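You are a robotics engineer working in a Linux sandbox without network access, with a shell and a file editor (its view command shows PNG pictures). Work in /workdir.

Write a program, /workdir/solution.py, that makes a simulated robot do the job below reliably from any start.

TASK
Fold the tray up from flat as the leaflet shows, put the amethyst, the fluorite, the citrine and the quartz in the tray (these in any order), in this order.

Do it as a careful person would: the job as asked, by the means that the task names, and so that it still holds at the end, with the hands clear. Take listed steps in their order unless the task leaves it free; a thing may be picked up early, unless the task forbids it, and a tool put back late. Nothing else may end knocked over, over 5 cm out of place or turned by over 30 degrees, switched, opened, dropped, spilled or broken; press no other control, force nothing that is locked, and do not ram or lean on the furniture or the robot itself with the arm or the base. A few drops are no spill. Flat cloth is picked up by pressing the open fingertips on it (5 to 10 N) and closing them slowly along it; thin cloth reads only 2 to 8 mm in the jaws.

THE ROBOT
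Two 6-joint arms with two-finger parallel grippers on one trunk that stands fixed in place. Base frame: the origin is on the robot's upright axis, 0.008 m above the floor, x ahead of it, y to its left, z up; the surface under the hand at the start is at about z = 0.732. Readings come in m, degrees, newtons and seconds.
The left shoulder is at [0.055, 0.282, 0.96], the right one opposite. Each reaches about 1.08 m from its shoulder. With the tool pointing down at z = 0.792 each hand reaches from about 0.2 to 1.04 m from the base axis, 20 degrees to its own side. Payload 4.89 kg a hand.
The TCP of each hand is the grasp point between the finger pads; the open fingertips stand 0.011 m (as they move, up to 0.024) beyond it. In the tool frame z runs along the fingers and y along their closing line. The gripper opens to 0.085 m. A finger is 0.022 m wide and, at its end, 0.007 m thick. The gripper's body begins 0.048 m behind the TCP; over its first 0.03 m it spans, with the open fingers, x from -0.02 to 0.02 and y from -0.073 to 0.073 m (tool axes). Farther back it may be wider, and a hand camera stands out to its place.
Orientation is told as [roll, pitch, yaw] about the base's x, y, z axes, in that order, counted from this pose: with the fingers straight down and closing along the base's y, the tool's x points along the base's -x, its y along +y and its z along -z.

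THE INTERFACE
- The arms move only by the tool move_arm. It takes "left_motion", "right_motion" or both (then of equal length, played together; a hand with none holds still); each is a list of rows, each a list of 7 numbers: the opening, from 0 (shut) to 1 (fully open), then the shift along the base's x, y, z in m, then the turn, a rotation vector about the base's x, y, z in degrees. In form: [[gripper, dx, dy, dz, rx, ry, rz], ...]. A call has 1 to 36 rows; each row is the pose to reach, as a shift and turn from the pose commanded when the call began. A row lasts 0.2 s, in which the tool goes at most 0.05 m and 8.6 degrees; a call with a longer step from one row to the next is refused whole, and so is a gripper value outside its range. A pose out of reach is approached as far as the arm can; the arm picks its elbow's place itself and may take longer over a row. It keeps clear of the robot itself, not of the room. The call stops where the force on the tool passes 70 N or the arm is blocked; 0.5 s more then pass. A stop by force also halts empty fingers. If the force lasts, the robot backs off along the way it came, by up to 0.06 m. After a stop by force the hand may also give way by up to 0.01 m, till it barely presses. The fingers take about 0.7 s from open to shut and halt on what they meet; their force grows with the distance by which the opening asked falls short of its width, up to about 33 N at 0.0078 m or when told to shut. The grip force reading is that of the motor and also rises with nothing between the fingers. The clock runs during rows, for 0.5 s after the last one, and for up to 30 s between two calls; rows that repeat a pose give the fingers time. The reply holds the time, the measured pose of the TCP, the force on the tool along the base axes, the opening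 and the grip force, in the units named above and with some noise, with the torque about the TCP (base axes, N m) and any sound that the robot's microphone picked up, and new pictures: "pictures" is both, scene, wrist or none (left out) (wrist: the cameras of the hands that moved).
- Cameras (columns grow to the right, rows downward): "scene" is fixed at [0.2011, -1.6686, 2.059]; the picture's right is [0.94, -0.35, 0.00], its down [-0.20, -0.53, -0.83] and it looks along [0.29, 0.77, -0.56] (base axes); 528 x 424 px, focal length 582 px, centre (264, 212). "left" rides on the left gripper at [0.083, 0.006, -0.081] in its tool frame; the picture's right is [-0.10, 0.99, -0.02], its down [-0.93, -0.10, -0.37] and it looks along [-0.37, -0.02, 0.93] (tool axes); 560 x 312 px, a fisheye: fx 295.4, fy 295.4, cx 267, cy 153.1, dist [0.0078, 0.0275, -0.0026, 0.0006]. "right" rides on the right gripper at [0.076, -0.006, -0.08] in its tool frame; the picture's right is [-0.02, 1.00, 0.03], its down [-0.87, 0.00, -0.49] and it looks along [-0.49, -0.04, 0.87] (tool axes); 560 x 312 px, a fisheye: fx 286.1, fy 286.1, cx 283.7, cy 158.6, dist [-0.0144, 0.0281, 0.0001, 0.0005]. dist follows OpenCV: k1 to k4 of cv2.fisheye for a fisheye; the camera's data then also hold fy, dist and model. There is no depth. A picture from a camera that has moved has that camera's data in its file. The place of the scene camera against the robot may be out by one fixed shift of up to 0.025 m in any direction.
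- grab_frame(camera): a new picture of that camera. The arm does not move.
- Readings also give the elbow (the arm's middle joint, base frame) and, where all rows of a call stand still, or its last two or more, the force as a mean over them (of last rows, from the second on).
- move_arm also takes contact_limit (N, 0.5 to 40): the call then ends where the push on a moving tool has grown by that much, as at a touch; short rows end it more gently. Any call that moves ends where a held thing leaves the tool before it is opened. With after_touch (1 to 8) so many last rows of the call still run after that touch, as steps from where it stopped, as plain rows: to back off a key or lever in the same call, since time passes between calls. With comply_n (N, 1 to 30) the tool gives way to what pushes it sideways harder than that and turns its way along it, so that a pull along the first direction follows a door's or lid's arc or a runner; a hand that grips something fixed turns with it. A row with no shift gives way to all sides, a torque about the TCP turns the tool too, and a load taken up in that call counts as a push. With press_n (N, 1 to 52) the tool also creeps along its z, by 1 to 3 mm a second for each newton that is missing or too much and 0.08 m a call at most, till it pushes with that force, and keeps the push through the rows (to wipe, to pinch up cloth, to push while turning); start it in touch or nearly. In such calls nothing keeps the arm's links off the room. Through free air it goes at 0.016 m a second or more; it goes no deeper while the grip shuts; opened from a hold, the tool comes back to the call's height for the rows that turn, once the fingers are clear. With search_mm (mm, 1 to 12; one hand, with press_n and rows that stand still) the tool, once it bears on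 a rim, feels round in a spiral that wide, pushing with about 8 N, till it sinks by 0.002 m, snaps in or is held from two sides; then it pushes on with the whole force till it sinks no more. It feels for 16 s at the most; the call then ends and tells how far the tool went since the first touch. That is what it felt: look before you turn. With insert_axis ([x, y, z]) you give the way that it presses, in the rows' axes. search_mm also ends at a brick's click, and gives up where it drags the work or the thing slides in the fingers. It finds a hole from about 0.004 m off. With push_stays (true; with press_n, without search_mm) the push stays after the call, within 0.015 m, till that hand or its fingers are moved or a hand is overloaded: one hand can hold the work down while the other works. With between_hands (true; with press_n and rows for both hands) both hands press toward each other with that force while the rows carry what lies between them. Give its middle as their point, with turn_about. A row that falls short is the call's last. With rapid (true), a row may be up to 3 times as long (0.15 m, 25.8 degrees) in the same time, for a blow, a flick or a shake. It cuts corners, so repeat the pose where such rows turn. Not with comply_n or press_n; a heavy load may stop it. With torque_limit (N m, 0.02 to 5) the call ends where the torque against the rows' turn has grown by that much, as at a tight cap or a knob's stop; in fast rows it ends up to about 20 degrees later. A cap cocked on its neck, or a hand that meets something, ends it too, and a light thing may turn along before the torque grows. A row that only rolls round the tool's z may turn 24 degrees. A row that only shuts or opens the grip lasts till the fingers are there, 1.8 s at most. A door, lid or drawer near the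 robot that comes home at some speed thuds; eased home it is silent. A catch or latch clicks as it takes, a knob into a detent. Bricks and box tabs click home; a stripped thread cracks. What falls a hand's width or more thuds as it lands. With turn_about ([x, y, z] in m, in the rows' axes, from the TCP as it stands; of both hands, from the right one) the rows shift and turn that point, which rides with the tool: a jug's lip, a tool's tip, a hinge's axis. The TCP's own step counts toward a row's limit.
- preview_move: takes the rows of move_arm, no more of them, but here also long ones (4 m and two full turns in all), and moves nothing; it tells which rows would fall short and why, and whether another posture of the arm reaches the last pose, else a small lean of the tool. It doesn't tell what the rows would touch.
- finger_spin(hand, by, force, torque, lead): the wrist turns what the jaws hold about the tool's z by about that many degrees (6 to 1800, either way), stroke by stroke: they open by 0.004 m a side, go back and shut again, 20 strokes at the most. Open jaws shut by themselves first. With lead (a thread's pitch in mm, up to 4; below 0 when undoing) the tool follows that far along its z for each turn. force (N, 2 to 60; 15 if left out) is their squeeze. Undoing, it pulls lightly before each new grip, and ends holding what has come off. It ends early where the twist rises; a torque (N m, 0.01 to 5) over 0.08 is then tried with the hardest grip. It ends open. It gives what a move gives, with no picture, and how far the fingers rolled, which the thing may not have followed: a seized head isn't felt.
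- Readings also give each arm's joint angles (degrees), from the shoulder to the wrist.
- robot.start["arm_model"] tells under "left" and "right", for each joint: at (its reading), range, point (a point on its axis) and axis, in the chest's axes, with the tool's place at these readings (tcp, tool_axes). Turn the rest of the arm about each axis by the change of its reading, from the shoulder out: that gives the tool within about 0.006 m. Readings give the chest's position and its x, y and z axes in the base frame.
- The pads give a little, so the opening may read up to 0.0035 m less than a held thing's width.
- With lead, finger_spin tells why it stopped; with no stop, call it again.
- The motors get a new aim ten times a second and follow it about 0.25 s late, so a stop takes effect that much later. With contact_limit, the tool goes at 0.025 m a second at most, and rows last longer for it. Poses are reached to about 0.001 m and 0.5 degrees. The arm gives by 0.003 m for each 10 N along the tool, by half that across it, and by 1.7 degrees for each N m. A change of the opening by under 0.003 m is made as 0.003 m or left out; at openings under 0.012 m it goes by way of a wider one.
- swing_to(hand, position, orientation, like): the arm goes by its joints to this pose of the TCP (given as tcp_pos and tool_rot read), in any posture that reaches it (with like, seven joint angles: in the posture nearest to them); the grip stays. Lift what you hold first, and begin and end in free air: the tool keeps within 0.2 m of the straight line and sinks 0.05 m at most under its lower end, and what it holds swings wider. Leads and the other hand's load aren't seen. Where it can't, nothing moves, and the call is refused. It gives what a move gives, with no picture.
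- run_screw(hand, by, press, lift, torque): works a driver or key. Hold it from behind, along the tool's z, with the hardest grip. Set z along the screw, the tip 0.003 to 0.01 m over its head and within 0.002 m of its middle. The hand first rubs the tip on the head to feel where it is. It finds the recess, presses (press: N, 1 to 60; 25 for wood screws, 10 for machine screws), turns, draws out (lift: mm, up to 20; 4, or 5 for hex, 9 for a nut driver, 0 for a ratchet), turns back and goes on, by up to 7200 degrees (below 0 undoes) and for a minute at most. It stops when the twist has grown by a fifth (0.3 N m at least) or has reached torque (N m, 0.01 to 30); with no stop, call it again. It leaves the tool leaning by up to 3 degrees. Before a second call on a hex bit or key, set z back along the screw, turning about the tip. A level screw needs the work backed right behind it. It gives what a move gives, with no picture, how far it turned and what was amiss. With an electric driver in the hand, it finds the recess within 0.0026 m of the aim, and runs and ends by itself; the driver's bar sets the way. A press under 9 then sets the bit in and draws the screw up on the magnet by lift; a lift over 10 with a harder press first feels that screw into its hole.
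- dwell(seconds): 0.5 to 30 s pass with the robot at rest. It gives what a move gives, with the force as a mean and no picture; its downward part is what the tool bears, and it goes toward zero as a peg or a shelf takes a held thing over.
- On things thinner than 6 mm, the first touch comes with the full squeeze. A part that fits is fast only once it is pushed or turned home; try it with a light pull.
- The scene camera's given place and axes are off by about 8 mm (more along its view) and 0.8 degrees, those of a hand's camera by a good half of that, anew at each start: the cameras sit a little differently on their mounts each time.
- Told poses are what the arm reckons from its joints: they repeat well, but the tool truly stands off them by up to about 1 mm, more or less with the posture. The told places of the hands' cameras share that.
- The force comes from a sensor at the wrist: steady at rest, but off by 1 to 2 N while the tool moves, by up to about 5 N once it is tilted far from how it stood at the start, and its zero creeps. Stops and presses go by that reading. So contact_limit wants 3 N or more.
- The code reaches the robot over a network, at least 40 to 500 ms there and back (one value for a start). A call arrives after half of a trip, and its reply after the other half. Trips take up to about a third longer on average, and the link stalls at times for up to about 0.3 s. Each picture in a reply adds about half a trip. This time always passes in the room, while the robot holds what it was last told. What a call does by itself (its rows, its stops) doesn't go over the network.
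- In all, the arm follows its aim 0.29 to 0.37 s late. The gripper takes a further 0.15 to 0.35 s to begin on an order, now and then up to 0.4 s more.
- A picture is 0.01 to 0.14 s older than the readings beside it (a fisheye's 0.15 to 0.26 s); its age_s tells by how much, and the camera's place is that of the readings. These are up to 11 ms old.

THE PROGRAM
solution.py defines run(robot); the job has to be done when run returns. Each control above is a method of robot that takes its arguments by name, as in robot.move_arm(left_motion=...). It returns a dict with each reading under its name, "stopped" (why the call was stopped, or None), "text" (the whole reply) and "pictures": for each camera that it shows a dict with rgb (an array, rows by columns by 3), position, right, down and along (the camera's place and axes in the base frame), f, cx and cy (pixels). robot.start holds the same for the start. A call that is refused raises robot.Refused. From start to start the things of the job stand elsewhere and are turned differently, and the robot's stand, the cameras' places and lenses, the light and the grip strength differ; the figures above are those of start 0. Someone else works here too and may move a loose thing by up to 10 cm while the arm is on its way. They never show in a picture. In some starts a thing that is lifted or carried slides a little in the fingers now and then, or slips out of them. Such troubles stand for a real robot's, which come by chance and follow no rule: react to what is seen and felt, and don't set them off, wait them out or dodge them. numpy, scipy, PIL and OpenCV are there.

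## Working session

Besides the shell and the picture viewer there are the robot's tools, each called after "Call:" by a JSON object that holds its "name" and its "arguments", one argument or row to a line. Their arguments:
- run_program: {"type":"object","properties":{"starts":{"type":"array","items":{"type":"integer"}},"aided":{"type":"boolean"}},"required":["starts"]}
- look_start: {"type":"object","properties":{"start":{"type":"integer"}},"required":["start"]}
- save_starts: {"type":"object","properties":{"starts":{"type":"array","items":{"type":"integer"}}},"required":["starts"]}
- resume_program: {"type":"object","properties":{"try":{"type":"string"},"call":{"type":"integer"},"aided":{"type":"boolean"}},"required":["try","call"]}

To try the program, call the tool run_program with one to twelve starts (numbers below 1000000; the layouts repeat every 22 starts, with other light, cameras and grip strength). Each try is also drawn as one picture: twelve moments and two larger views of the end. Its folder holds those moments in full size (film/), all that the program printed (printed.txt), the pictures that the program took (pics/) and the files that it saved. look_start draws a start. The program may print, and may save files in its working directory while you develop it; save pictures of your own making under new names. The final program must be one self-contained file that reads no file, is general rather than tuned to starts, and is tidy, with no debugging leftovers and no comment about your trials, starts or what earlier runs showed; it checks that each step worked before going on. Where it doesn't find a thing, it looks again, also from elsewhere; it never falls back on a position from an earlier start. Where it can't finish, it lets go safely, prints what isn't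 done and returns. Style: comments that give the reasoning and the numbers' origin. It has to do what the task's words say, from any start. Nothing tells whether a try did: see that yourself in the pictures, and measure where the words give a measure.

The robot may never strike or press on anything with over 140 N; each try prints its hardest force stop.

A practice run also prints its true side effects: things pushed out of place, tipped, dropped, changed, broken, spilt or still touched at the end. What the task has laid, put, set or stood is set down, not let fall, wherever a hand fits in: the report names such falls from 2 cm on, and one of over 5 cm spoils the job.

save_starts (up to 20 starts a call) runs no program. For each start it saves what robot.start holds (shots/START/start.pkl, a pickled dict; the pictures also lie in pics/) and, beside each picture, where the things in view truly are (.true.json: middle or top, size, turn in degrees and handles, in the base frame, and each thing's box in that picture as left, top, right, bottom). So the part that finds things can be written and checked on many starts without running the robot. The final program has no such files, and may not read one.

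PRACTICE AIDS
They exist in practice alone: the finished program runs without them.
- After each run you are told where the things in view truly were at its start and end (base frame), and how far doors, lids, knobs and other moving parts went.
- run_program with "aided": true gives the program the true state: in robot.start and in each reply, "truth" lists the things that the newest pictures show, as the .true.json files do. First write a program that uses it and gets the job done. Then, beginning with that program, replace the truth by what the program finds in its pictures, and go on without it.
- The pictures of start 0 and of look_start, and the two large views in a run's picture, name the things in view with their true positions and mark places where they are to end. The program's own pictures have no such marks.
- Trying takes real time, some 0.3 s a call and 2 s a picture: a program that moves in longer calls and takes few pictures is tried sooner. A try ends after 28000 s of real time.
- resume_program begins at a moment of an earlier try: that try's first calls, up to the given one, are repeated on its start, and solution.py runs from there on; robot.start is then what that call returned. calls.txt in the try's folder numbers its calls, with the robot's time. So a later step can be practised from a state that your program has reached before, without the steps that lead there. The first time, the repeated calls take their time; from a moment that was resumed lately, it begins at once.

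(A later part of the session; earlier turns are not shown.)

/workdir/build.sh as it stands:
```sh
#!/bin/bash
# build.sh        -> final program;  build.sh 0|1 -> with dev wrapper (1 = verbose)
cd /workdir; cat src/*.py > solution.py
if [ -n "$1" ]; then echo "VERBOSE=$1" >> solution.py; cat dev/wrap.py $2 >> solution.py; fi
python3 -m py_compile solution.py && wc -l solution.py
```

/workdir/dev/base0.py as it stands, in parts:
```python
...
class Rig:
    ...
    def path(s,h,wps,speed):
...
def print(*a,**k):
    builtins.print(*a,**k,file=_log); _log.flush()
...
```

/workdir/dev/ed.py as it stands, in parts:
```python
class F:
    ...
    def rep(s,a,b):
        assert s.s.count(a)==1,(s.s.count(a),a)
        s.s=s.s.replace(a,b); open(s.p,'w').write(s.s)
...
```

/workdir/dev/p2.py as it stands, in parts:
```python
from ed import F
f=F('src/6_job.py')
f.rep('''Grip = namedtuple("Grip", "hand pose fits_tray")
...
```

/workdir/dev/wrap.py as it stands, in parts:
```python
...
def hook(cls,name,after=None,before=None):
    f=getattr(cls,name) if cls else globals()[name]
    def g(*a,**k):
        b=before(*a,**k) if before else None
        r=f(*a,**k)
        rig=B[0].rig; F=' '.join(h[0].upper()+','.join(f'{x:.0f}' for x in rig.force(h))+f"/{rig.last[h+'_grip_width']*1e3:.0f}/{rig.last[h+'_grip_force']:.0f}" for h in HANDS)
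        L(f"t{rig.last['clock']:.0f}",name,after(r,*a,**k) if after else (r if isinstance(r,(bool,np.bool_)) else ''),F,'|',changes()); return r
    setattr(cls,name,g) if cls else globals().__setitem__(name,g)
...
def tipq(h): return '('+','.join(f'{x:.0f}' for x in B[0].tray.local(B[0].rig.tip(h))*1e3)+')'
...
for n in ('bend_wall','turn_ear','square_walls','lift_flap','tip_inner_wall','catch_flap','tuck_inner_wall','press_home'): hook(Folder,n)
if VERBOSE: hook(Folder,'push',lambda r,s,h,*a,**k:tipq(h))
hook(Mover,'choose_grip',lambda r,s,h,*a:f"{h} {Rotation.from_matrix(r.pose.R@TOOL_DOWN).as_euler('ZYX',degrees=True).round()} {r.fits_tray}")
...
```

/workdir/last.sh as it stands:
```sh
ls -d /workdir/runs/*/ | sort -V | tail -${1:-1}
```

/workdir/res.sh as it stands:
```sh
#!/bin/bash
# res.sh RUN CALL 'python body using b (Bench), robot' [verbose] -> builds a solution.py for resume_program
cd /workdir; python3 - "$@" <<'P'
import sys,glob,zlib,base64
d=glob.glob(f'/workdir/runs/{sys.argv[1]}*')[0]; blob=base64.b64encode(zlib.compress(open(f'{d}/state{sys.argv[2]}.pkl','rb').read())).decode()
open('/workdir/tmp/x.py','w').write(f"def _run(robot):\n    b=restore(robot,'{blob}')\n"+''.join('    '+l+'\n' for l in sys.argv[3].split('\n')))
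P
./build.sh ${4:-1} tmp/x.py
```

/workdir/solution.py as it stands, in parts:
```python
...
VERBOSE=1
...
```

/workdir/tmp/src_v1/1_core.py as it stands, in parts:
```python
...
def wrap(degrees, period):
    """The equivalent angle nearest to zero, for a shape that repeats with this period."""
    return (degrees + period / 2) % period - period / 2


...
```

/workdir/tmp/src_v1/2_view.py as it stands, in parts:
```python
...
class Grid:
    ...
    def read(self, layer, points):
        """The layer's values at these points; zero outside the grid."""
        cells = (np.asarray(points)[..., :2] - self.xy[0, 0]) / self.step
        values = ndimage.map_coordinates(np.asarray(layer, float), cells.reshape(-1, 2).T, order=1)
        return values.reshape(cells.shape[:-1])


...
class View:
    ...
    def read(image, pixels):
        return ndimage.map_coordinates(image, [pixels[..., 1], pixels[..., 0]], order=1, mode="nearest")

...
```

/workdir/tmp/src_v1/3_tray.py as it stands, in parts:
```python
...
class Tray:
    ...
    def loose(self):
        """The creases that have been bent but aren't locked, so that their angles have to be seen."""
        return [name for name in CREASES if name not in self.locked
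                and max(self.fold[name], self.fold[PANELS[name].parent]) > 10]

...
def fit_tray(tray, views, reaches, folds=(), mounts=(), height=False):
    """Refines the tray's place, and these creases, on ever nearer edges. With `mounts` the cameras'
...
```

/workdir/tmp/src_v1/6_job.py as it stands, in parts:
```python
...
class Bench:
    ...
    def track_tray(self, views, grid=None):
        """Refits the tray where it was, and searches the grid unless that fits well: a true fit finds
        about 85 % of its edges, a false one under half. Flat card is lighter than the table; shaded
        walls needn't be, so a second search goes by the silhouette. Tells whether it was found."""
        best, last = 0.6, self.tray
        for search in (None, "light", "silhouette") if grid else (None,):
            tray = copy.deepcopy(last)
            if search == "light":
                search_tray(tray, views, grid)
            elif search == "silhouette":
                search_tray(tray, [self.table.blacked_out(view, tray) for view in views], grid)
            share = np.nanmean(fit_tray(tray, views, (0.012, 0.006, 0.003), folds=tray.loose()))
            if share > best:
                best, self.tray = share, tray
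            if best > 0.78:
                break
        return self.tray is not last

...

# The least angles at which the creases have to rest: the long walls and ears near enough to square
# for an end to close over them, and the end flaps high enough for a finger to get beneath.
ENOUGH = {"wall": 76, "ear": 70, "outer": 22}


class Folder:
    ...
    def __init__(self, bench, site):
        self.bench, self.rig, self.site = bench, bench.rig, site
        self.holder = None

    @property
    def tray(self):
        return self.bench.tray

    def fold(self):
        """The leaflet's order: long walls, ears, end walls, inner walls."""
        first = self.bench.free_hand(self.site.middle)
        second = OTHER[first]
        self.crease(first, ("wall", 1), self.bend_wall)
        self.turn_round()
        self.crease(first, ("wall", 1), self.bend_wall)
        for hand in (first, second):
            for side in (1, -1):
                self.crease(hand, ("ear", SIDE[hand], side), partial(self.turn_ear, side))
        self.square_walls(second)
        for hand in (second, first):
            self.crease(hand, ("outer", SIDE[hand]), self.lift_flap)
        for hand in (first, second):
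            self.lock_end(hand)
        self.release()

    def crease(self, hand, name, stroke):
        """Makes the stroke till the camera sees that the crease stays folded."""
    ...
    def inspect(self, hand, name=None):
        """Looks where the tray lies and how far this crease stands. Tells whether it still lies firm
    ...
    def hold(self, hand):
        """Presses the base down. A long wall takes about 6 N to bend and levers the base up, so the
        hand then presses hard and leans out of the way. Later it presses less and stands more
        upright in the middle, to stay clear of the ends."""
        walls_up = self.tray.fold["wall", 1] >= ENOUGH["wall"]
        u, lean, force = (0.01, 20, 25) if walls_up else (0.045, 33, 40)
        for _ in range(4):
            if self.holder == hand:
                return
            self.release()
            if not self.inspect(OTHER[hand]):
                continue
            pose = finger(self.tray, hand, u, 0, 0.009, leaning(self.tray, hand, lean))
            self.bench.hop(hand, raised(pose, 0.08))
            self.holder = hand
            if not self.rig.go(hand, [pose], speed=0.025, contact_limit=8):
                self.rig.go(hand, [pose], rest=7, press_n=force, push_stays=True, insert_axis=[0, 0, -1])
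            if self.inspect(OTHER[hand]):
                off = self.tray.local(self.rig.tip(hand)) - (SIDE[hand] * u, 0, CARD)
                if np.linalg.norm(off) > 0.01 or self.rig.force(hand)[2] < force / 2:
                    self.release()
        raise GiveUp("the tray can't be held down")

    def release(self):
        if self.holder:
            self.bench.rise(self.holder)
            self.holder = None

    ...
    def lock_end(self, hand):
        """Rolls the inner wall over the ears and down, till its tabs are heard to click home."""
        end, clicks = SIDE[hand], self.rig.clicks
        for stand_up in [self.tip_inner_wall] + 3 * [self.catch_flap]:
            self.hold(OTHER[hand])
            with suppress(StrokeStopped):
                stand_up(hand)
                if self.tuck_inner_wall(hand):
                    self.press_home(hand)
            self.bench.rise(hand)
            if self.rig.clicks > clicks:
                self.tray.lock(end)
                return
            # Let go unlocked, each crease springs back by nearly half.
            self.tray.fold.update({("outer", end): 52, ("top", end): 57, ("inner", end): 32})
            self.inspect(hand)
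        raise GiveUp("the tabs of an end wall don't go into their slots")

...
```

```bash
cd /workdir && cat dev/ed.py; python3 - <<'P'
import sys; sys.path.insert(0,'dev')
from ed import F
f=F('src/6_job.py')
f.rep('''# The least angles at which the creases have to rest: the long walls and ears near enough to square
# for an end to close over them, and the end flaps high enough for a finger to get beneath.
ENOUGH = {"wall": 76, "ear": 70, "outer": 22}''','''# The least angles at which the creases have to rest: the long walls and ears near enough to square
# for an end to close over them, and the end flaps high enough for a finger to get beneath. A panel
# that is seen edge on may read 10 degrees low, which these allow for.
ENOUGH = {"wall": 71, "ear": 70, "outer": 22}''')
f.rep('''        self.holder = None

    @property
    def tray(self):''','''        self.holder = None
        self.walls_up = False

    @property
    def tray(self):''')
f.rep('''        self.crease(first, ("wall", 1), self.bend_wall)
        for hand in (first, second):''','''        self.crease(first, ("wall", 1), self.bend_wall)
        self.walls_up = True
        for hand in (first, second):''')
f.rep('''        walls_up = self.tray.fold["wall", 1] >= ENOUGH["wall"]
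        u, lean, force = (0.01, 20, 25) if walls_up else (0.045, 33, 40)''','''        u, lean, force = (0.01, 20, 25) if self.walls_up else (0.045, 33, 40)''')
f.rep('''("inner", end): 32})
            self.inspect(hand)
''','''("inner", end): 32})
            self.release()  # the next hold begins with a new look, in case the tray has shifted
''')
P
diff tmp/src_v1/6_job.py src/6_job.py; cat src/4_table.py; cat src/2_view.py
```

```text
class F:
    def __init__(s,p): s.p='/workdir/'+p; s.s=open(s.p).read()
    def rep(s,a,b):
        assert s.s.count(a)==1,(s.s.count(a),a)
        s.s=s.s.replace(a,b); open(s.p,'w').write(s.s)
    def between(s,a,b,new):
        i=s.s.index(a); j=s.s.index(b,i) if b else len(s.s); s.s=s.s[:i]+new+s.s[j:]; open(s.p,'w').write(s.s)
230,231c230,232
< # for an end to close over them, and the end flaps high enough for a finger to get beneath.
< ENOUGH = {"wall": 76, "ear": 70, "outer": 22}
---
> # for an end to close over them, and the end flaps high enough for a finger to get beneath. A panel
> # that is seen edge on may read 10 degrees low, which these allow for.
> ENOUGH = {"wall": 71, "ear": 70, "outer": 22}
239a241
>         self.walls_up = False
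251a254
>         self.walls_up = True
296,297c299
<         walls_up = self.tray.fold["wall", 1] >= ENOUGH["wall"]
<         u, lean, force = (0.01, 20, 25) if walls_up else (0.045, 33, 40)
---
>         u, lean, force = (0.01, 20, 25) if self.walls_up else (0.045, 33, 40)
383c385
<             self.inspect(hand)
---
>             self.release()  # the next hold begins with a new look, in case the tray has shifted


# ---------------------------------------------------------------- the table and what is on it

RIM = 0.017                              # width of the lighter wooden rim round the top
BLOCK = np.array([0.054, 0.046, 0.012])  # the pale block under a mineral, give or take 8 %
MINERAL_RADIUS = 0.038                   # half the largest block's diagonal
MINERAL_TOP = 0.048                      # the highest crystals
TALL = 0.27                              # the leaflet; nothing else on the table stands higher
# Log colour of each mineral against its block: red less green, blue less green, and lightness.
MINERALS = {"amethyst": (0.2, 0.35, -0.7), "fluorite": (-0.35, -0.1, -0.7),
            "citrine": (0.15, -0.45, -0.55), "quartz": (0.15, -0.05, -1.05)}


class Table:
    """The table's front edge, where its top is bare, and where minerals and other things stand."""

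    def __init__(self, views, tray):
        self.z = tray.middle[2]
        self.grid = Grid(*WORKSPACE, 0.003)
        self.find_edge(views, tray)
        self.sort_out(views, tray)

    def inside(self, points):
        """How far behind the front edge these points lie."""
        return np.asarray(points)[..., :2] @ self.inward[:2] - self.edge

    def place(self, inside, y):
        """The point on the top at this y that lies so far behind the front edge."""
        return np.array([(self.edge + inside - y * self.inward[1]) / self.inward[0], y, self.z])

    def room_at(self, points):
        """The level distance to the nearest thing that is neither the tray nor a mineral."""
        return self.grid.read(self.room - 1, points) + 1  # 1 m where the grid ends

    def find_edge(self, views, tray):
        """Seeks the line where the top gives way to the lighter rim, with another change of colour
        a rim's width nearer to the robot."""
        lighter, change, count = np.zeros((3, *self.grid.shape))
        for view in views:
            rgb, clear = view.plan(view.rgb, self.grid.at(self.z))
            rise = -np.gradient(cv2.GaussianBlur(np.log(rgb + 10), (0, 0), 0.8), axis=0)
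            lighter += clear * rise[..., 0] / (np.abs(rise[..., 0]) + 0.1)
            change += clear * (1 - 0.1 / (np.abs(rise).max(2) + 0.1))
            count += clear
        lighter, change = lighter / np.maximum(count, 1), change / np.maximum(count, 1)
        best = -np.inf
        for angle in np.arange(-20, 20, 0.25):
            inward, along = turn(Z, angle).T[:2]
            edges = tray.middle @ inward - np.arange(0, 0.4, 0.001)
            lines = edges[:, None, None] * inward + np.linspace(-0.45, 0.45, 90)[:, None] * along
            score = (self.grid.read(lighter, lines + RIM * inward)
                     + 0.5 * self.grid.read(change, lines)).mean(1)
            if score.max() > best:
                best, self.edge, self.angle, self.inward = score.max(), edges[score.argmax()], angle, inward

    def bare_pixels(self, view, tray):
        """The pixels that show the bare top: large patches without an outline in them, of the
        colour that is commonest behind the front edge. Shadows are too soft to make outlines."""
        colour = np.log(cv2.GaussianBlur(view.rgb, (0, 0), 1) + 10)
        rough = np.sqrt(np.sum(np.square(np.gradient(colour, axis=(0, 1))), axis=(0, 3)))
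        cells = self.grid.at(self.z)[::3, ::3]
        sample, clear = view.plan(np.dstack([colour, rough]), cells)
        clear &= (self.inside(cells) > 0.03) & (self.inside(cells) < 0.29)  # between rim and leaflet
        clear &= (np.abs(cells[..., 1]) < 0.5) & (tray.gap(cells) > 0.03)
        if clear.sum() < 50:
            return np.zeros(rough.shape, bool)
        *usual, grain = np.median(sample[clear], 0)
        smooth = (rough < max(0.05, 3.5 * grain)) & (view.clear > 0)
        patches = ndimage.label(ndimage.binary_erosion(smooth, iterations=2))[0]
        columns, rows = view.project(cells[clear]).astype(int).T
        bare = np.zeros(rough.shape, bool)
        for number in np.flatnonzero(np.bincount(patches[rows, columns])[1:] > 50) + 1:
            off = np.median(colour[patches == number], 0) - usual
            if np.ptp(off) < 0.1 and abs(off.mean()) < 0.4:  # shade changes lightness, but hardly hue
                bare |= patches == number
        return ndimage.binary_dilation(bare, iterations=3)

    def blacked_out(self, view, tray):
        """The view with the bare top dark and all else light."""
        other = copy.copy(view)
        other.light = np.where(self.bare_pixels(view, tray), 0, 100).astype(np.float32)
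        return other

    def sort_out(self, views, tray):
        """A place is bare if any view sees the top there. What is left over, apart from the tray,
        is a mineral if it is small, low and stands free, and otherwise something to keep off."""
        grid, cells = self.grid, self.grid.at(self.z)
        masks = [self.bare_pixels(view, tray) for view in views]
        bare = np.zeros(grid.shape, bool)
        for view, mask in zip(views, masks):
            share, clear = view.plan(mask.astype(np.float32), cells)
            bare |= clear & (share > 0.5)
        top = cv2.fillConvexPoly(np.zeros(grid.shape, np.uint8),
                                 cv2.convexHull(cv2.findNonZero(bare.astype(np.uint8))), 1) > 0
        top &= self.inside(cells) > RIM
        taken = ndimage.binary_opening(top & ~bare & (tray.gap(cells) > 0.002), iterations=3)
        depth = ndimage.distance_transform_edt(taken) * grid.step
        ring = 0.055 * np.array([turn(Z, angle) @ X for angle in range(0, 360, 15)])
        masks = [(mask | tray.silhouette(view)) * view.clear for view, mask in zip(views, masks)]
        self.minerals, others = [], taken.copy()
        # The largest circle inside a block is 21 to 25 mm in radius; blur and shade add or take 10.
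        middles = (depth == ndimage.maximum_filter(depth, 15)) & (depth > 0.015) & (depth < 0.036)
        for point in cells[middles]:
            above = point + Z * np.linspace(0.06, 0.1, 5)[:, None]
            air = np.max([view.read(mask, view.project(above)) for view, mask in zip(views, masks)], 0)
            stands_free = grid.read(taken, point + ring).mean() < 0.4
            if air.mean() > 0.55 and stands_free and grid.read(others, point):
                self.minerals.append(point)
                others &= np.linalg.norm(cells - point, axis=2) > 0.055
        others = ndimage.binary_opening(others, iterations=3)
        self.room = ndimage.distance_transform_edt(~others) * grid.step
        self.margin = ndimage.distance_transform_edt(top) * grid.step


Block = namedtuple("Block", "foot yaw size")  # middle of its underside, and its long side's direction


def find_block(views, near):
    """The block under a mineral within 35 mm of a point on the table, or None. Its top is lighter
    than its sides and the table. Crystals hide up to half of its outline, and then a small block
    laid crosswise fits the three sides of a large one; so larger outlines count for more."""
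    grid = Grid(near, 0.075, 0.001)
    slope = light_slopes(views, grid, near[2] + BLOCK[2])
    ends = np.array([(s / 2, t, 0) for s in (1, -1) for t in np.linspace(-0.48, 0.48, 25)])
    square = np.r_[ends, ends[:, [1, 0, 2]]]
    allowed = np.linalg.norm(grid.xy - near[:2], axis=2) < 0.035
    best, block = 0.28 * len(square), None  # a block scores 0.4 a point or more, the bare top 0.15
    for yaw in range(0, 180, 3):
        for size in np.linspace(0.92, 1.08, 5):
            score = outline_scores(slope, grid, square * BLOCK * size, np.trunc(2 * square), yaw)
            score *= allowed * size ** 2
            if score.max() > best:
                best, cell = score.max(), np.unravel_index(score.argmax(), grid.shape)
                block = Block(np.r_[grid.xy[cell], near[2]], yaw, size)
    return block


def name_mineral(view, block, names):
    """Which of these minerals stands on the block, by its colour against the block's own."""
    def colours(half, z):
        points = block.foot + Grid((0, 0), half, 0.001).at(z) @ turn(Z, block.yaw).T
        return np.log(view.plan(view.rgb, points)[0].reshape(-1, 3) + 5)

    top = colours(0.45 * BLOCK[:2], BLOCK[2])
    tint = colours(0.014, 0.028).mean(0) - np.median(top[top[:, 2] >= np.percentile(top[:, 2], 80)], 0)
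    look = np.array([tint[0] - tint[1], tint[2] - tint[1], tint.mean()])
    return min(names, key=lambda name: np.linalg.norm(look - MINERALS[name]))


def minerals_in(tray, view):
    """(u, v) of the crystals in the finished tray: patches 30 mm across that differ from the card in
    hue, or are much darker than what lies round them. Shade only deepens toward the walls."""
    grid = Grid((0, 0), (0.085, 0.06), 0.002)
    rgb, clear = view.plan(view.rgb, tray.middle + grid.at(0.03) @ tray.axes.T)
    colour = np.log(rgb + 5)
    light = colour.mean(2)
    tint = colour - np.median(colour[light >= np.percentile(light, 80)], 0)
    darker = ndimage.black_tophat(np.pad(light, 30), 30)[30:-30, 30:-30]
    crystal = clear & ((np.ptp(tint, axis=2) > 0.25) | (darker > 0.35))
    share, found = ndimage.gaussian_filter(crystal.astype(float), 5, mode="constant"), []
    while share.max() > 0.45:
        place = grid.xy[np.unravel_index(share.argmax(), grid.shape)]
        found.append(place)
        share[np.linalg.norm(grid.xy - place, axis=2) < 0.042] = 0
    return found


# ---------------------------------------------------------------- pictures

class Grid:
    """Square cells on a level plane: rows run along x and columns along y."""

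    def __init__(self, middle, half, step):
        self.step = step
        counts = np.round(np.broadcast_to(half, 2) / step).astype(int)
        axes = [m + step * np.arange(-n, n + 1) for m, n in zip(middle, counts)]
        self.xy = np.stack(np.meshgrid(*axes, indexing="ij"), -1)
        self.shape = self.xy.shape[:2]

    def at(self, z):
        return np.dstack([self.xy, np.full(self.shape, z)])

    def read(self, layer, points):
        """The layer's values at these points; zero outside the grid."""
        cells = (np.asarray(points)[..., :2] - self.xy[0, 0]) / self.step
        values = ndimage.map_coordinates(np.asarray(layer, float), cells.reshape(-1, 2).T, order=1)
        return values.reshape(cells.shape[:-1])


def hand_hulls(pose):
    """Corner points of convex pieces that enclose a hand."""
    half, tip = pose.width / 2, tip_length(pose.width)
    # Cross-sections as (z, half extent in x, least y, greatest y) in tool axes, from the tip back.
    sections = [(tip + 0.002, 0.013, half - 0.002, half + 0.010),
                (tip - 0.036, 0.016, half - 0.002, half + 0.017),
                (tip - 0.044, 0.022, half - 0.004, half + 0.034),
                (-0.046, 0.022, 0.0, 0.070),
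                (-0.080, 0.040, 0.0, 0.070),
                (-0.130, 0.046, 0.0, 0.046),
                (-0.190, 0.050, 0.0, 0.050),
                (-0.300, 0.070, 0.0, 0.070)]
    pieces = [[(sx * x, sy * y, z) for z, x, *ys in pair for sx in (-1, 1) for y in ys]
              for pair in zip(sections, sections[1:]) for sy in (-1, 1)]
    camera = [(x, y, z) for x in (0.03, 0.11) for y in (-0.03, 0.03) for z in (-0.135, -0.065)]
    return [pose.p + np.array(piece) @ pose.R.T for piece in pieces + [camera]]


class View:
    """A picture from a hand's fisheye camera."""

    def __init__(self, picture, hand, mount, poses):
        self.hand = hand
        self.mount = mount  # shift and turn against the told place; shared, so calibration applies
        self.picture = picture
        self.axes = Rotation.from_matrix(
            np.column_stack([picture[k] for k in ("right", "down", "along")])).as_matrix()
        self.rgb = cv2.GaussianBlur(np.asarray(picture["rgb"], np.float32), (0, 0), 0.7)
        # Without red, pale card stands out best from wood, the table's top and its own brown cuts.
        self.light = self.rgb[..., 1:].mean(2)
        hidden = np.zeros(self.light.shape, np.uint8)
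        for owner, pose in poses.items():
            for piece in hand_hulls(pose)[:6 if owner == hand else None]:  # its own fingers only
                if np.all(unit(piece - self.eye) @ self.axes[:, 2] > -0.3):
                    cv2.fillConvexPoly(hidden, cv2.convexHull(self.project(piece).astype(np.int32)), 1)
        rows, columns = np.indices(hidden.shape)
        # The lens goes dark about 1.1 focal lengths from the picture's centre.
        in_lens = np.hypot(columns - picture["cx"], rows - picture["cy"]) < 1.08 * picture["f"]
        self.clear = ndimage.binary_erosion(in_lens & (hidden == 0), iterations=3).astype(np.float32)

    @property
    def eye(self):
        return self.picture["position"] + self.axes @ self.mount[:3]

    def project(self, points):
        picture = self.picture
        ray = (points - self.eye) @ (self.axes @ Rotation.from_rotvec(self.mount[3:]).as_matrix())
        off_axis = np.hypot(ray[..., 0], ray[..., 1]) + 1e-12
        angle = np.arctan2(off_axis, ray[..., 2])
        stretch = np.polyval(np.r_[picture["dist"][::-1], 1], angle ** 2) * angle / off_axis
        return (ray[..., :2] * stretch[..., None] * (picture["f"], picture["fy"])
                + (picture["cx"], picture["cy"]))

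    @staticmethod
    def read(image, pixels):
        return ndimage.map_coordinates(image, [pixels[..., 1], pixels[..., 0]], order=1, mode="nearest")

    def plan(self, image, points):
        """The image laid onto a grid of points, and where these are in sight."""
        pixels = self.project(points).astype(np.float32)
        return (cv2.remap(image, pixels, None, cv2.INTER_LINEAR, borderMode=cv2.BORDER_REPLICATE),
                cv2.remap(self.clear, pixels, None, cv2.INTER_NEAREST) > 0)

    def across(self, points, along, outward):
        """The pixels of points on an edge, and the picture's direction outward across it."""
        pixels = self.project(points)
        tangent = unit(self.project(points + 1e-4 * along) - pixels)
        out = self.project(points + 1e-4 * outward) - pixels
        return pixels, unit(out - tangent * np.sum(out * tangent, -1, keepdims=True))

    def drop(self, pixels, normals):
        """By what share the light falls across these pixels; shares don't change with exposure."""
        inner, outer = (self.read(self.light, pixels + s * normals) for s in (-1.2, 1.2))
        return (inner - outer) / (np.maximum(inner, outer) + 10)


def light_slopes(views, grid, z):
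    """Which way the light grows on a level plane, as a mean over the views."""
    slope, count = np.zeros((2, *grid.shape), np.float32), np.zeros(grid.shape, np.float32)
    for view in views:
        light, clear = view.plan(view.light, grid.at(z))
        rise = np.array(np.gradient(cv2.GaussianBlur(np.log(light + 10), (0, 0), 1.2)))
        clear = ndimage.binary_erosion(clear, iterations=2)
        slope += clear * rise / (np.hypot(*rise) + 0.04)  # all clear edges count alike
        count += clear
    return slope / np.maximum(count, 1)


def outline_scores(slope, grid, points, outward, yaw):
    """For an outline turned by `yaw` and laid at each cell, how much light falls off across it."""
    R = turn(Z, yaw)
    cells = np.round((points @ R.T)[:, :2].T / grid.step).astype(int)
    reach, scores = np.abs(cells).max(), 0
    for axis in (0, 1):
        kernel = np.zeros((2 * reach + 1,) * 2, np.float32)
        np.add.at(kernel, tuple(cells + reach), -(outward @ R.T)[:, axis])
        scores = scores + cv2.filter2D(slope[axis], -1, kernel, borderType=cv2.BORDER_CONSTANT)
    return scores
```

```bash
cd /workdir && for d in runs/04[3-7]_* runs/052_*; do [ -f $d/log.txt ] || continue; echo "$(basename $d): $(python3 - $d/log.txt <<'P'
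import sys,re
import numpy as np
L=open(sys.argv[1]).read().split('\n')
fits=[np.array([float(x) for x in m[1].split()]) for l in L for m in [re.search(r'fit_tray \[([^\]]*)\]',l)] if m]
if len(fits)>3:
    rest=sorted(round(float(np.nanmean(f)),2) for f in fits[2:] if not np.all(np.isnan(f)))
    print('cal1 %.2f cal2min %.2f'%(np.nanmean(fits[0]),np.nanmin(fits[1])),'low',rest[:8])
P
)"; done
```

```text
043_start115: cal1 0.91 cal2min 1.00 low [0.29, 0.85, 0.87, 0.88, 0.88, 0.88, 0.88, 0.89]
043_start118: cal1 0.99 cal2min 1.00 low [0.2, 0.8, 0.81, 0.82, 0.83, 0.86, 0.9, 0.9]
043_start119: cal1 1.00 cal2min 1.00 low [0.17, 0.83, 0.86, 0.89, 0.89, 0.89, 0.9, 0.9]
043_start120: cal1 0.97 cal2min 1.00 low [0.0, 0.0, 0.0, 0.18, 0.19, 0.3, 0.38, 0.77]
043_start121: cal1 1.00 cal2min 1.00 low [0.19, 0.76, 0.87, 0.87, 0.88, 0.88, 0.89, 0.9]
043_start124: cal1 1.00 cal2min 1.00 low [0.19, 0.84, 0.91, 0.91, 0.92, 0.93, 0.93, 0.93]
043_start125: cal1 1.00 cal2min 0.99 low [0.0, 0.78, 0.84, 0.84, 0.84, 0.84, 0.84, 0.85]
043_start126: cal1 0.99 cal2min 1.00 low [0.18, 0.84, 0.87, 0.88, 0.9, 0.91, 0.91, 0.91]
044_start120: cal1 0.97 cal2min 1.00 low [0.19, 0.8, 0.82, 0.83, 0.84, 0.9, 0.9, 0.9]
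044_start127: cal1 0.81 cal2min 1.00 low [0.24, 0.81, 0.84, 0.89, 0.89, 0.89, 0.89, 0.9]
045_start110: cal1 0.93 cal2min 1.00 low [0.83, 0.88, 0.89, 0.9, 0.91, 0.91, 0.91, 0.92]
045_start111: cal1 1.00 cal2min 1.00 low [0.19, 0.84, 0.85, 0.87, 0.89, 0.9, 0.9, 0.91]
045_start114: cal1 1.00 cal2min 0.99 low [0.78, 0.88, 0.88, 0.88, 0.88, 0.88, 0.88, 0.89]
045_start128: cal1 0.93 cal2min 0.99 low [0.18, 0.82, 0.84, 0.86, 0.9, 0.9, 0.9, 0.9]
045_start129: cal1 0.98 cal2min 1.00 low [0.85, 0.87, 0.88, 0.91, 0.91, 0.92, 0.92, 0.93]
045_start130: cal1 0.97 cal2min 1.00 low [0.74, 0.77, 0.81, 0.83, 0.84, 0.92, 0.92, 0.93]
045_start131: cal1 0.80 cal2min 0.98 low [0.77, 0.83, 0.84, 0.85, 0.86, 0.89, 0.89, 0.9]
046_start129: cal1 0.95 cal2min 0.00 low [0.87, 0.88, 0.88, 0.89, 0.9, 0.9, 0.9, 0.9]
047_start125: cal1 1.00 cal2min 1.00 low [0.73, 0.87, 0.87, 0.89, 0.9, 0.9, 0.9, 0.91]
052_start26415: cal1 0.99 cal2min 1.00 low [0.09, 0.14, 0.17, 0.18, 0.18, 0.2, 0.28, 0.37]
```

```bash
cd /workdir && python3 - <<'P'
import sys; sys.path.insert(0,'dev')
from ed import F
f=F('src/6_job.py')
f.rep('''            share = np.nanmean(fit_tray(tray, views, (0.012, 0.006, 0.003), folds=tray.loose()))
''','''            shares = fit_tray(tray, views, (0.012, 0.006, 0.003), folds=tray.loose())
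            # The mean over the views that show it; two of a survey's six have to.
            share = np.nansum(shares) / max(np.isfinite(shares).sum(), len(views) / 3)
''')
f=F('dev/wrap.py')
f.rep("if VERBOSE: hook(Folder,'push'","hook(Folder,'hold',lambda r,s,h:tipq(h))\nif VERBOSE: hook(Folder,'push'")
P
./build.sh 1
```

```text
1688 solution.py
```

Call:
{"name": "run_program", "arguments": {
  "starts": [26415],
  "aided": true
}}

```text
start 26415: the program ran to its end; ended at 841 s after 320 calls; force stops 0; side effects: none; picture: runs/053_start26415/film.png
truly, at the start (base frame, m): tray middle [0.681, -0.071, 0.75], turned -106.0 degrees; amethyst middle [0.829, 0.245, 0.772], turned -131.0 degrees; tray inside top [0.685, -0.072, 0.752], turned -106.0 degrees; fluorite middle [0.783, 0.346, 0.772], turned -93.0 degrees; citrine middle [0.785, -0.321, 0.77], turned 104.0 degrees; quartz middle [0.995, -0.296, 0.769], turned 109.0 degrees; tray right inner wall middle [0.632, -0.245, 0.75], turned to 0.0 degrees (shut 90.0, open 0.0); tray right wall top middle [0.639, -0.22, 0.75], turned to 0.0 degrees (shut 90.0, open 0.0); tray right outer wall middle [0.646, -0.193, 0.75], turned to 0.0 degrees (shut 90.0, open 0.0); tray right front ear middle [0.557, -0.171, 0.75], turned to 0.0 degrees (shut 90.0, open 0.0); tray right back ear middle [0.734, -0.221, 0.75], turned to 0.0 degrees (shut 90.0, open 0.0); tray front wall middle [0.592, -0.045, 0.75], turned to 0.0 degrees (shut 90.0, open 0.0); tray back wall middle [0.771, -0.096, 0.75], turned to 0.0 degrees (shut 90.0, open 0.0); tray left inner wall middle [0.731, 0.104, 0.75], turned to 0.0 degrees (shut 90.0, open 0.0); tray left front ear middle [0.629, 0.08, 0.75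], turned to 0.0 degrees (shut 90.0, open 0.0); tray left wall top middle [0.724, 0.078, 0.75], turned to 0.0 degrees (shut 90.0, open 0.0)
truly, at the end (base frame, m): tray middle [0.696, -0.028, 0.75], turned 83.0 degrees; amethyst middle [0.733, 0.005, 0.775], turned 174.0 degrees; tray inside top [0.692, -0.027, 0.752], turned 83.0 degrees; fluorite middle [0.67, 0.013, 0.775], turned 173.0 degrees; citrine middle [0.724, -0.068, 0.773], turned 173.0 degrees; quartz middle [0.661, -0.062, 0.772], turned -6.0 degrees; mounted finch middle [0.827, 0.552, 0.826], turned 133.0 degrees
truly, parts that move: tray right inner wall turns from 90 (shut) to 0 (open) degrees: 0 at the start, 0 to 108.8 on the way, 89.8 at the end; tray right wall top turns from 90 (shut) to 0 (open) degrees: 0 at the start, 0 to 98.9 on the way, 89.4 at the end; tray right outer wall turns from 90 (shut) to 0 (open) degrees: 0 at the start, 0 to 90.5 on the way, 89.4 at the end; tray right front ear turns from 90 (shut) to 0 (open) degrees: 0 at the start, -24.8 to 167 on the way, 89.6 at the end; tray right back ear turns from 90 (shut) to 0 (open) degrees: 0 at the start, -24.7 to 165.9 on the way, 89.6 at the end; tray front wall turns from 90 (shut) to 0 (open) degrees: 0 at the start, 0 to 144.9 on the way, 89.4 at the end; tray back wall turns from 90 (shut) to 0 (open) degrees: 0 at the start, 0 to 144.9 on the way, 90.2 at the end; tray left inner wall turns from 90 (shut) to 0 (open) degrees: 0 at the start, 0 to 108.6 on the way, 91.5 at the end
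```

```bash
cd /workdir && d=$(./last.sh); awk '/square_walls/{f=1} f' $d/log.txt | grep -v fit_tray | head -45 | cut -c1-170; ls $d/*.pkl
```

```text
#135 t371 square_walls  L-0,-0,-0/0/22 R-4,-1,24/0/25 | bw=87 fw=87
#135 t371 hold (-10,-0,2) L-0,-0,-0/0/22 R-4,-1,24/0/25 | 
#137 t380 push (121,67,75) L-2,2,-1/0/22 R-3,-3,26/0/25 | riw=5 row=76 rwt=6
#138 t383 push (209,67,53) L0,0,-1/0/22 R-2,-2,26/0/25 | riw=1 rwt=1
#138 t383 lift_flap  L0,0,-1/0/22 R-2,-2,26/0/25 | 
#141 t387 search_crease low~38 lwt~0 liw~0 L-0,-0,-1/0/22 R-1,-1,25/0/25 | row=35
#142 SNAP
#150 t408 hold (10,-0,2) L-7,3,25/0/22 R-0,-0,0/0/25 | 
#152 t418 push (-122,67,74) L-3,1,24/0/23 R-0,-2,1/0/25 | liw=5 low=76 lwt=6
#153 t420 push (-210,67,53) L-2,2,24/0/22 R0,-0,0/0/25 | liw=1 lwt=1
#153 t420 lift_flap  L-2,2,24/0/22 R0,-0,0/0/25 | 
#156 t425 search_crease row~38 rwt~0 riw~0 L-3,1,26/0/22 R-1,-0,-0/0/25 | low=36
#156 t425 hold (9,-0,2) L-3,1,26/0/22 R-1,-0,-0/0/25 | 
#158 t433 push (-106,-0,87) L-3,1,24/0/22 R0,-2,0/0/24 | liw=4 low=88 lwt=5
#159 t436 push (-69,0,65) L-3,1,24/0/22 R0,-2,2/0/25 | lbe=90 lfe=90 liw=13 low=90 lwt=56
#161 t451 push (-99,-0,59) L-2,1,24/0/22 R-1,-0,2/50/0 | liw=8
#162 t453 push (-94,-0,54) L-2,1,24/0/23 R-1,-2,2/45/0 | lwt=63 tray=(618,-19,750,83,0)
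#162 t453 tip_inner_wall  L-2,1,24/0/23 R-1,-2,2/45/0 | 
#177 t481 tuck_inner_wall True L-1,1,24/0/22 R-1,-0,-0/35/0 | liw=100 lwt=79
#179    >> heard: click, click
#180 t489 press_home  L-2,1,25/0/22 R-6,-0,18/0/21 | liw=92 lwt=88
#182 SNAP
#190 t510 hold (-10,-0,3) L0,-0,-0/0/22 R-7,-3,25/0/25 | 
#192 t518 push (107,-0,87) L1,0,-1/0/22 R-6,-3,24/0/25 | riw=4 row=87 rwt=5
#193 t522 push (69,-0,66) L-1,2,2/0/22 R-6,-3,25/0/25 | rbe=90 rfe=90 riw=13 row=90 rwt=55
#195 t537 push (99,0,59) L0,-0,2/51/0 R-6,-2,24/0/25 | riw=8
#196 t538 push (94,-0,54) L-1,2,2/46/0 R-5,-2,24/0/25 | rwt=62
#196 t538 tip_inner_wall  L-1,2,2/46/0 R-5,-2,24/0/25 | 
#204    >> stopped in row 3 (left hand): the held thing left the tool; the commanded pose is now the measured one
#206    >> stopped in row 3 (left hand): the held thing left the tool; the commanded pose is now the measured one
#209    >> stopped in row 3 (left hand): the held thing left the tool; the commanded pose is now the measured one
#214 t571 tuck_inner_wall True L-1,0,0/35/0 R-4,-1,24/0/25 | riw=101 rwt=78
#216    >> heard: click, click
#217 t578 press_home  L-5,0,18/0/21 R-4,-1,25/0/24 | bw=89 fw=89 riw=90 rwt=89
#219 SNAP
#223 t591 minerals_in [] L-0,-0,-0/0/23 R-1,-1,0/0/25 | 
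#231 t610 shift_by_wall  L-0,-0,-0/0/23 R-1,-0,0/30/0 | tray=(696,-28,750,83,0)
#231 SNAP
#238 t627 find_block [0.829 0.244 0.749] 48 1.08 L-1,-0,0/76/0 R-1,-0,0/0/25 | 
#238 t627 name_mineral amethyst L-1,-0,0/76/0 R-1,-0,0/0/25 | 
#238 t627 choose_grip left [48.  0.  0.] True L-1,-0,0/76/0 R-1,-0,0/0/25 | 
#242 t639 take True L-0,0,-1/49/30 R-1,-1,0/0/25 | amet=(829,245,790,-132,0)
#245 t648 carry True (37,-32,6) L-0,-0,0/49/30 R-1,-1,0/0/25 | amet=(733,5,775,174,0)
#248 t654 let_go  L-0,0,0/57/0 R-1,-1,-0/0/25 | 
#248 t654 move True L-0,0,0/57/0 R-1,-1,-0/0/25 | 
/workdir/runs/053_start26415//rec.pkl
/workdir/runs/053_start26415//state109.pkl
/workdir/runs/053_start26415//state142.pkl
/workdir/runs/053_start26415//state182.pkl
/workdir/runs/053_start26415//state219.pkl
/workdir/runs/053_start26415//state231.pkl
/workdir/runs/053_start26415//state70.pkl
/workdir/runs/053_start26415//state79.pkl
```

```bash
cd /workdir; ls runs/052*/*.pkl; ./res.sh 052 257 'site=b.tray.moved(b.table.place(FOLD_INSIDE,b.tray.middle[1]),90+b.table.angle)
f=Folder(b,site); f.walls_up=True
b.tray.fold["outer",1]=11; b.tray.fold["top",1]=1
f.lock_end("right")
f.release()'
```

```text
runs/052_start26415/rec.pkl
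runs/052_start26415/state109.pkl
runs/052_start26415/state142.pkl
runs/052_start26415/state327.pkl
runs/052_start26415/state70.pkl
runs/052_start26415/state79.pkl
1701 solution.pyTraceback (most recent call last):
  File "<stdin>", line 2, in <module>
FileNotFoundError: [Errno 2] No such file or directory: '/workdir/runs/052_start26415/state257.pkl'
```

```bash
cd /workdir && ./res.sh 052 142 'site=b.tray.moved(b.table.place(FOLD_INSIDE,b.tray.middle[1]),90+b.table.angle)
b.rig.aim={h:b.rig.measured(h)._replace(width=0.0) for h in HANDS}
f=Folder(b,site); f.walls_up=True; f.holder="left"
b.tray.fold.update({("outer",1):11,("top",1):1,("outer",-1):52,("top",-1):57,("inner",-1):32})
f.release()
f.tip_inner_wall=f.catch_flap
f.lock_end("right")
f.release()'
```

```text
1698 solution.py
```

Call:
{"name": "resume_program", "arguments": {
  "try": "052_start26415",
  "call": 184,
  "aided": true
}}

```text
start 26415: the program crashed; ended at 754 s after 124 calls; force stops 0; side effects: mn tray hangs over the edge; picture: runs/054_start26415/film.png
truly, at the start (base frame, m): tray middle [0.681, -0.071, 0.75], turned -106.0 degrees; amethyst middle [0.829, 0.245, 0.772], turned -131.0 degrees; tray inside top [0.685, -0.072, 0.752], turned -106.0 degrees; fluorite middle [0.783, 0.346, 0.772], turned -93.0 degrees; citrine middle [0.785, -0.321, 0.77], turned 104.0 degrees; quartz middle [0.995, -0.296, 0.769], turned 109.0 degrees; tray right inner wall middle [0.632, -0.245, 0.75], turned to 0.0 degrees (shut 90.0, open 0.0); tray right wall top middle [0.639, -0.22, 0.75], turned to 0.0 degrees (shut 90.0, open 0.0); tray right outer wall middle [0.646, -0.193, 0.75], turned to 0.0 degrees (shut 90.0, open 0.0); tray right front ear middle [0.557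, -0.171, 0.75], turned to 0.0 degrees (shut 90.0, open 0.0); tray right back ear middle [0.734, -0.221, 0.75], turned to 0.0 degrees (shut 90.0, open 0.0); tray front wall middle [0.592, -0.045, 0.75], turned to 0.0 degrees (shut 90.0, open 0.0); tray back wall middle [0.771, -0.096, 0.75], turned to 0.0 degrees (shut 90.0, open 0.0); tray left inner wall middle [0.731, 0.104, 0.75], turned to 0.0 degrees (shut 90.0, open 0.0); tray left front ear middle [0.629, 0.08, 0.75], turned to 0.0 degrees (shut 90.0, open 0.0); tray left wall top middle [0.724, 0.078, 0.75], turned to 0.0 degrees (shut 90.0, open 0.0)
truly, at the end (base frame, m): tray middle [0.622, -0.021, 0.75], turned 84.0 degrees; amethyst middle [0.829, 0.245, 0.772], turned -131.0 degrees; tray inside top [0.618, -0.021, 0.752], turned 84.0 degrees; fluorite middle [0.783, 0.346, 0.772], turned -93.0 degrees; citrine middle [0.785, -0.321, 0.77], turned 104.0 degrees; quartz middle [0.995, -0.296, 0.769], turned 109.0 degrees; tray left inner wall middle [0.61, -0.132, 0.802], turned to 71.5 degrees (shut 90.0, open 0.0); tray left wall top middle [0.608, -0.154, 0.791], turned to 39.7 degrees (shut 90.0, open 0.0); tray left back ear middle [0.571, -0.117, 0.775], turned to 87.3 degrees (shut 90.0, open 0.0); tray left outer wall middle [0.609, -0.139, 0.769], turned to 50.7 degrees (shut 90.0, open 0.0); tray left front ear middle [0.651, -0.126, 0.775], turned to 88.2 degrees (shut 90.0, open 0.0); tray back wall middle [0.552, -0.013, 0.775], turned to 86.3 degrees (shut 90.0, open 0.0); tray front wall middle [0.692, -0.029, 0.775], turned to 86.3 degrees (shut 90.0, open 0.0); tray right front ear middle [0.674, 0.078, 0.775], turned to 82.6 degrees (shut 90.0, open 0.0); tray right back ear middle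 [0.593, 0.088, 0.775], turned to 79.8 degrees (shut 90.0, open 0.0); tray right outer wall middle [0.636, 0.105, 0.755], turned to 10.6 degrees (shut 90.0, open 0.0)
truly, parts that move: tray right inner wall turns from 90 (shut) to 0 (open) degrees: 0 at the start, 0 to 4.9 on the way, 1.3 at the end; tray right wall top turns from 90 (shut) to 0 (open) degrees: 0 at the start, 0 to 6.4 on the way, 1.3 at the end; tray right outer wall turns from 90 (shut) to 0 (open) degrees: 0 at the start, 0 to 75.2 on the way, 10.6 at the end; tray right front ear turns from 90 (shut) to 0 (open) degrees: 0 at the start, -23.7 to 167 on the way, 82.6 at the end; tray right back ear turns from 90 (shut) to 0 (open) degrees: 0 at the start, -22.5 to 165.5 on the way, 79.8 at the end; tray front wall turns from 90 (shut) to 0 (open) degrees: 0 at the start, 0 to 144.5 on the way, 86.3 at the end; tray back wall turns from 90 (shut) to 0 (open) degrees: 0 at the start, 0 to 144 on the way, 86.3 at the end; tray left inner wall turns from 90 (shut) to 0 (open) degrees: 0 at the start, 0 to 120.3 on the way, 71.5 at the end
Traceback (most recent call last):
  File "solution.py", line 1686, in run
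    try: _run(Spy(robot))
         ~~~~^^^^^^^^^^^^
  File "solution.py", line 1697, in _run
    f.lock_end("right")
    ~~~~~~~~~~^^^^^^^^^
  File "solution.py", line 1319, in lock_end
    raise GiveUp("the tabs of an end wall don't go into their slots")
<run_path>.GiveUp: the tabs of an end wall don't go into their slots
```

```bash
cd /workdir && d=$(./last.sh); cat $d/log.txt | head -60 | cut -c1-190
```

```text
#1 SNAP
#4 t501 fit_tray [0.8] err -0.2,1.4,0.2;-0.6 bw~85 row~52 rwt~57 riw~32 rbe~91 lbe~86 fw~79 low~12 lwt~1 rfe~89 lfe~92 L0,-0,-0/0/22 R-1,-1,0/0/24 | bw=86 fw=87 lbe=87 lfe=88 liw=66 low=50 l
#9 t514 fit_tray [0.78] err 0.0,1.1,0.2;-0.5 bw~85 row~51 rwt~57 riw~32 rbe~91 lbe~86 fw~80 low~12 lwt~1 rfe~90 lfe~92 L-7,2,25/0/22 R-1,-1,1/0/24 | 
#9 t514 hold (10,0,3) L-7,2,25/0/22 R-1,-1,1/0/24 | 
#11 t520 push (-75,-0,57) L-7,2,24/0/23 R-1,-2,-0/76/1 | lbe=89 low=85
#11 t520 catch_flap  L-7,2,24/0/23 R-1,-2,-0/76/1 | 
#26 t550 tuck_inner_wall True L-5,2,24/0/23 R-1,-1,0/35/0 | lbe=87 liw=70 low=52
#29 t557 press_home  L-3,1,24/0/23 R-6,-0,18/0/21 | lbe=89 lfe=90 liw=80 lwt=44
#31 SNAP
#34 t566 fit_tray [0.79] err 0.5,0.6,0.2;-0.5 bw~85 row~52 rwt~57 riw~32 rbe~91 lbe~86 fw~80 low~11 lwt~2 rfe~90 lfe~91 L-0,-0,-1/0/22 R-1,-0,1/0/24 | lbe=87 lfe=88 liw=70 lwt=40
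#39 t579 fit_tray [0.77] err -0.6,0.9,0.2;-0.4 bw~85 row~52 rwt~57 riw~32 rbe~91 lbe~86 fw~80 low~11 lwt~2 rfe~89 lfe~91 L-7,3,25/0/22 R-1,-1,0/0/24 | 
#39 t579 hold (11,-0,3) L-7,3,25/0/22 R-1,-1,0/0/24 | 
#41 t585 push (-76,-0,57) L-7,2,25/0/22 R-0,-2,-1/76/0 | lbe=89 low=83
#41 t585 catch_flap  L-7,2,25/0/22 R-0,-2,-1/76/0 | 
#49    >> stopped in row 3 (right hand): the held thing left the tool; the commanded pose is now the measured one
#57 t614 tuck_inner_wall True L-5,2,24/0/22 R-1,-1,-0/35/0 | lbe=87 low=52
#60 t621 press_home  L-3,1,24/0/23 R-6,-1,18/0/21 | lbe=90 lfe=91 liw=80 lwt=43
#62 SNAP
#65 t630 fit_tray [0.8] err 0.0,1.4,0.2;-0.5 bw~85 row~51 rwt~57 riw~32 rbe~91 lbe~87 fw~80 low~11 lwt~1 rfe~88 lfe~91 L-0,-1,-1/0/23 R-1,-0,1/0/24 | lbe=87 lfe=88 liw=71 low=50 lwt=40
#70 t642 fit_tray [0.78] err -0.4,0.9,0.2;-0.4 bw~85 row~53 rwt~57 riw~32 rbe~91 lbe~87 fw~80 low~12 lwt~1 rfe~89 lfe~91 L-7,3,24/0/22 R-1,-0,0/0/24 | 
#70 t642 hold (10,-0,3) L-7,3,24/0/22 R-1,-0,0/0/24 | 
#72 t649 push (-76,-0,57) L-7,2,24/0/22 R-1,-2,0/76/1 | lbe=89 low=83
#72 t649 catch_flap  L-7,2,24/0/22 R-1,-2,0/76/1 | 
#81    >> stopped in row 3 (right hand): the held thing left the tool; the commanded pose is now the measured one
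#88 t678 tuck_inner_wall True L-5,2,25/0/22 R-1,-0,-0/35/0 | lbe=87 low=52 tray=(622,-22,750,84,0)
#91 t685 press_home  L-5,0,25/0/22 R-6,-0,19/0/21 | liw=80 lwt=43
#93 SNAP
#96 t694 fit_tray [0.8] err 0.3,0.2,0.2;-0.4 bw~85 row~52 rwt~57 riw~32 rbe~91 lbe~86 fw~80 low~12 lwt~0 rfe~89 lfe~90 L-0,-0,-0/0/22 R-1,-0,0/0/24 | liw=71 lwt=40
#101 t706 fit_tray [0.78] err -0.7,0.1,0.2;-0.4 bw~85 row~52 rwt~57 riw~32 rbe~91 lbe~86 fw~80 low~12 lwt~0 rfe~88 lfe~90 L-7,3,25/0/22 R-1,-1,0/0/24 | 
#101 t706 hold (10,0,3) L-7,3,25/0/22 R-1,-1,0/0/24 | 
#103 t713 push (-76,-0,57) L-6,2,24/0/22 R-1,-2,-0/75/1 | lbe=89 low=84
#103 t713 catch_flap  L-6,2,24/0/22 R-1,-2,-0/75/1 | 
#111    >> stopped in row 3 (right hand): the held thing left the tool; the commanded pose is now the measured one
#119 t742 tuck_inner_wall True L-5,2,24/0/22 R-1,-1,0/35/0 | lbe=87 low=52
#122 t750 press_home  L-5,1,25/0/22 R-4,-2,18/0/21 | lbe=90 lfe=91 liw=81 lwt=42
#124 SNAP
#124 Traceback (most recent call last):
  File "solution.py", line 1686, in run
    try: _run(Spy(robot))
         ~~~~^^^^^^^^^^^^
  File "solution.py", line 1697, in _run
    f.lock_end("right")
    ~~~~~~~~~~^^^^^^^^^
  File "solution.py", line 1319, in lock_end
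    raise GiveUp("the tabs of an end wall don't go into their slots")
<run_path>.GiveUp: the tabs of an end wall don't go into their slots
```

```bash
cd /workdir && python3 - <<'P'
import sys; sys.path.insert(0,'dev')
from ed import F
f=F('dev/wrap.py')
f.rep("if VERBOSE: hook(Folder,'push'","if VERBOSE==2: hook(Rig,'go',lambda r,s,h,*a,**k:tipq(h)+' '+' '.join(f\"{T[n]['now']:.0f}\" for n in sorted(T) if 'now' in T[n] and n.split()[1]==WATCH))\nWATCH='left'\nif VERBOSE==1: hook(Folder,'push'")
P
./res.sh 052 142 'site=b.tray.moved(b.table.place(FOLD_INSIDE,b.tray.middle[1]),90+b.table.angle)
b.rig.aim={h:b.rig.measured(h)._replace(width=0.0) for h in HANDS}
f=Folder(b,site); f.walls_up=True; f.holder="left"
b.tray.fold.update({("outer",1):11,("top",1):1,("outer",-1):52,("top",-1):57,("inner",-1):32})
f.release()
f.hold("left"); f.catch_flap("right"); f.tuck_inner_wall("right")' 2
```

```text
1698 solution.py
```

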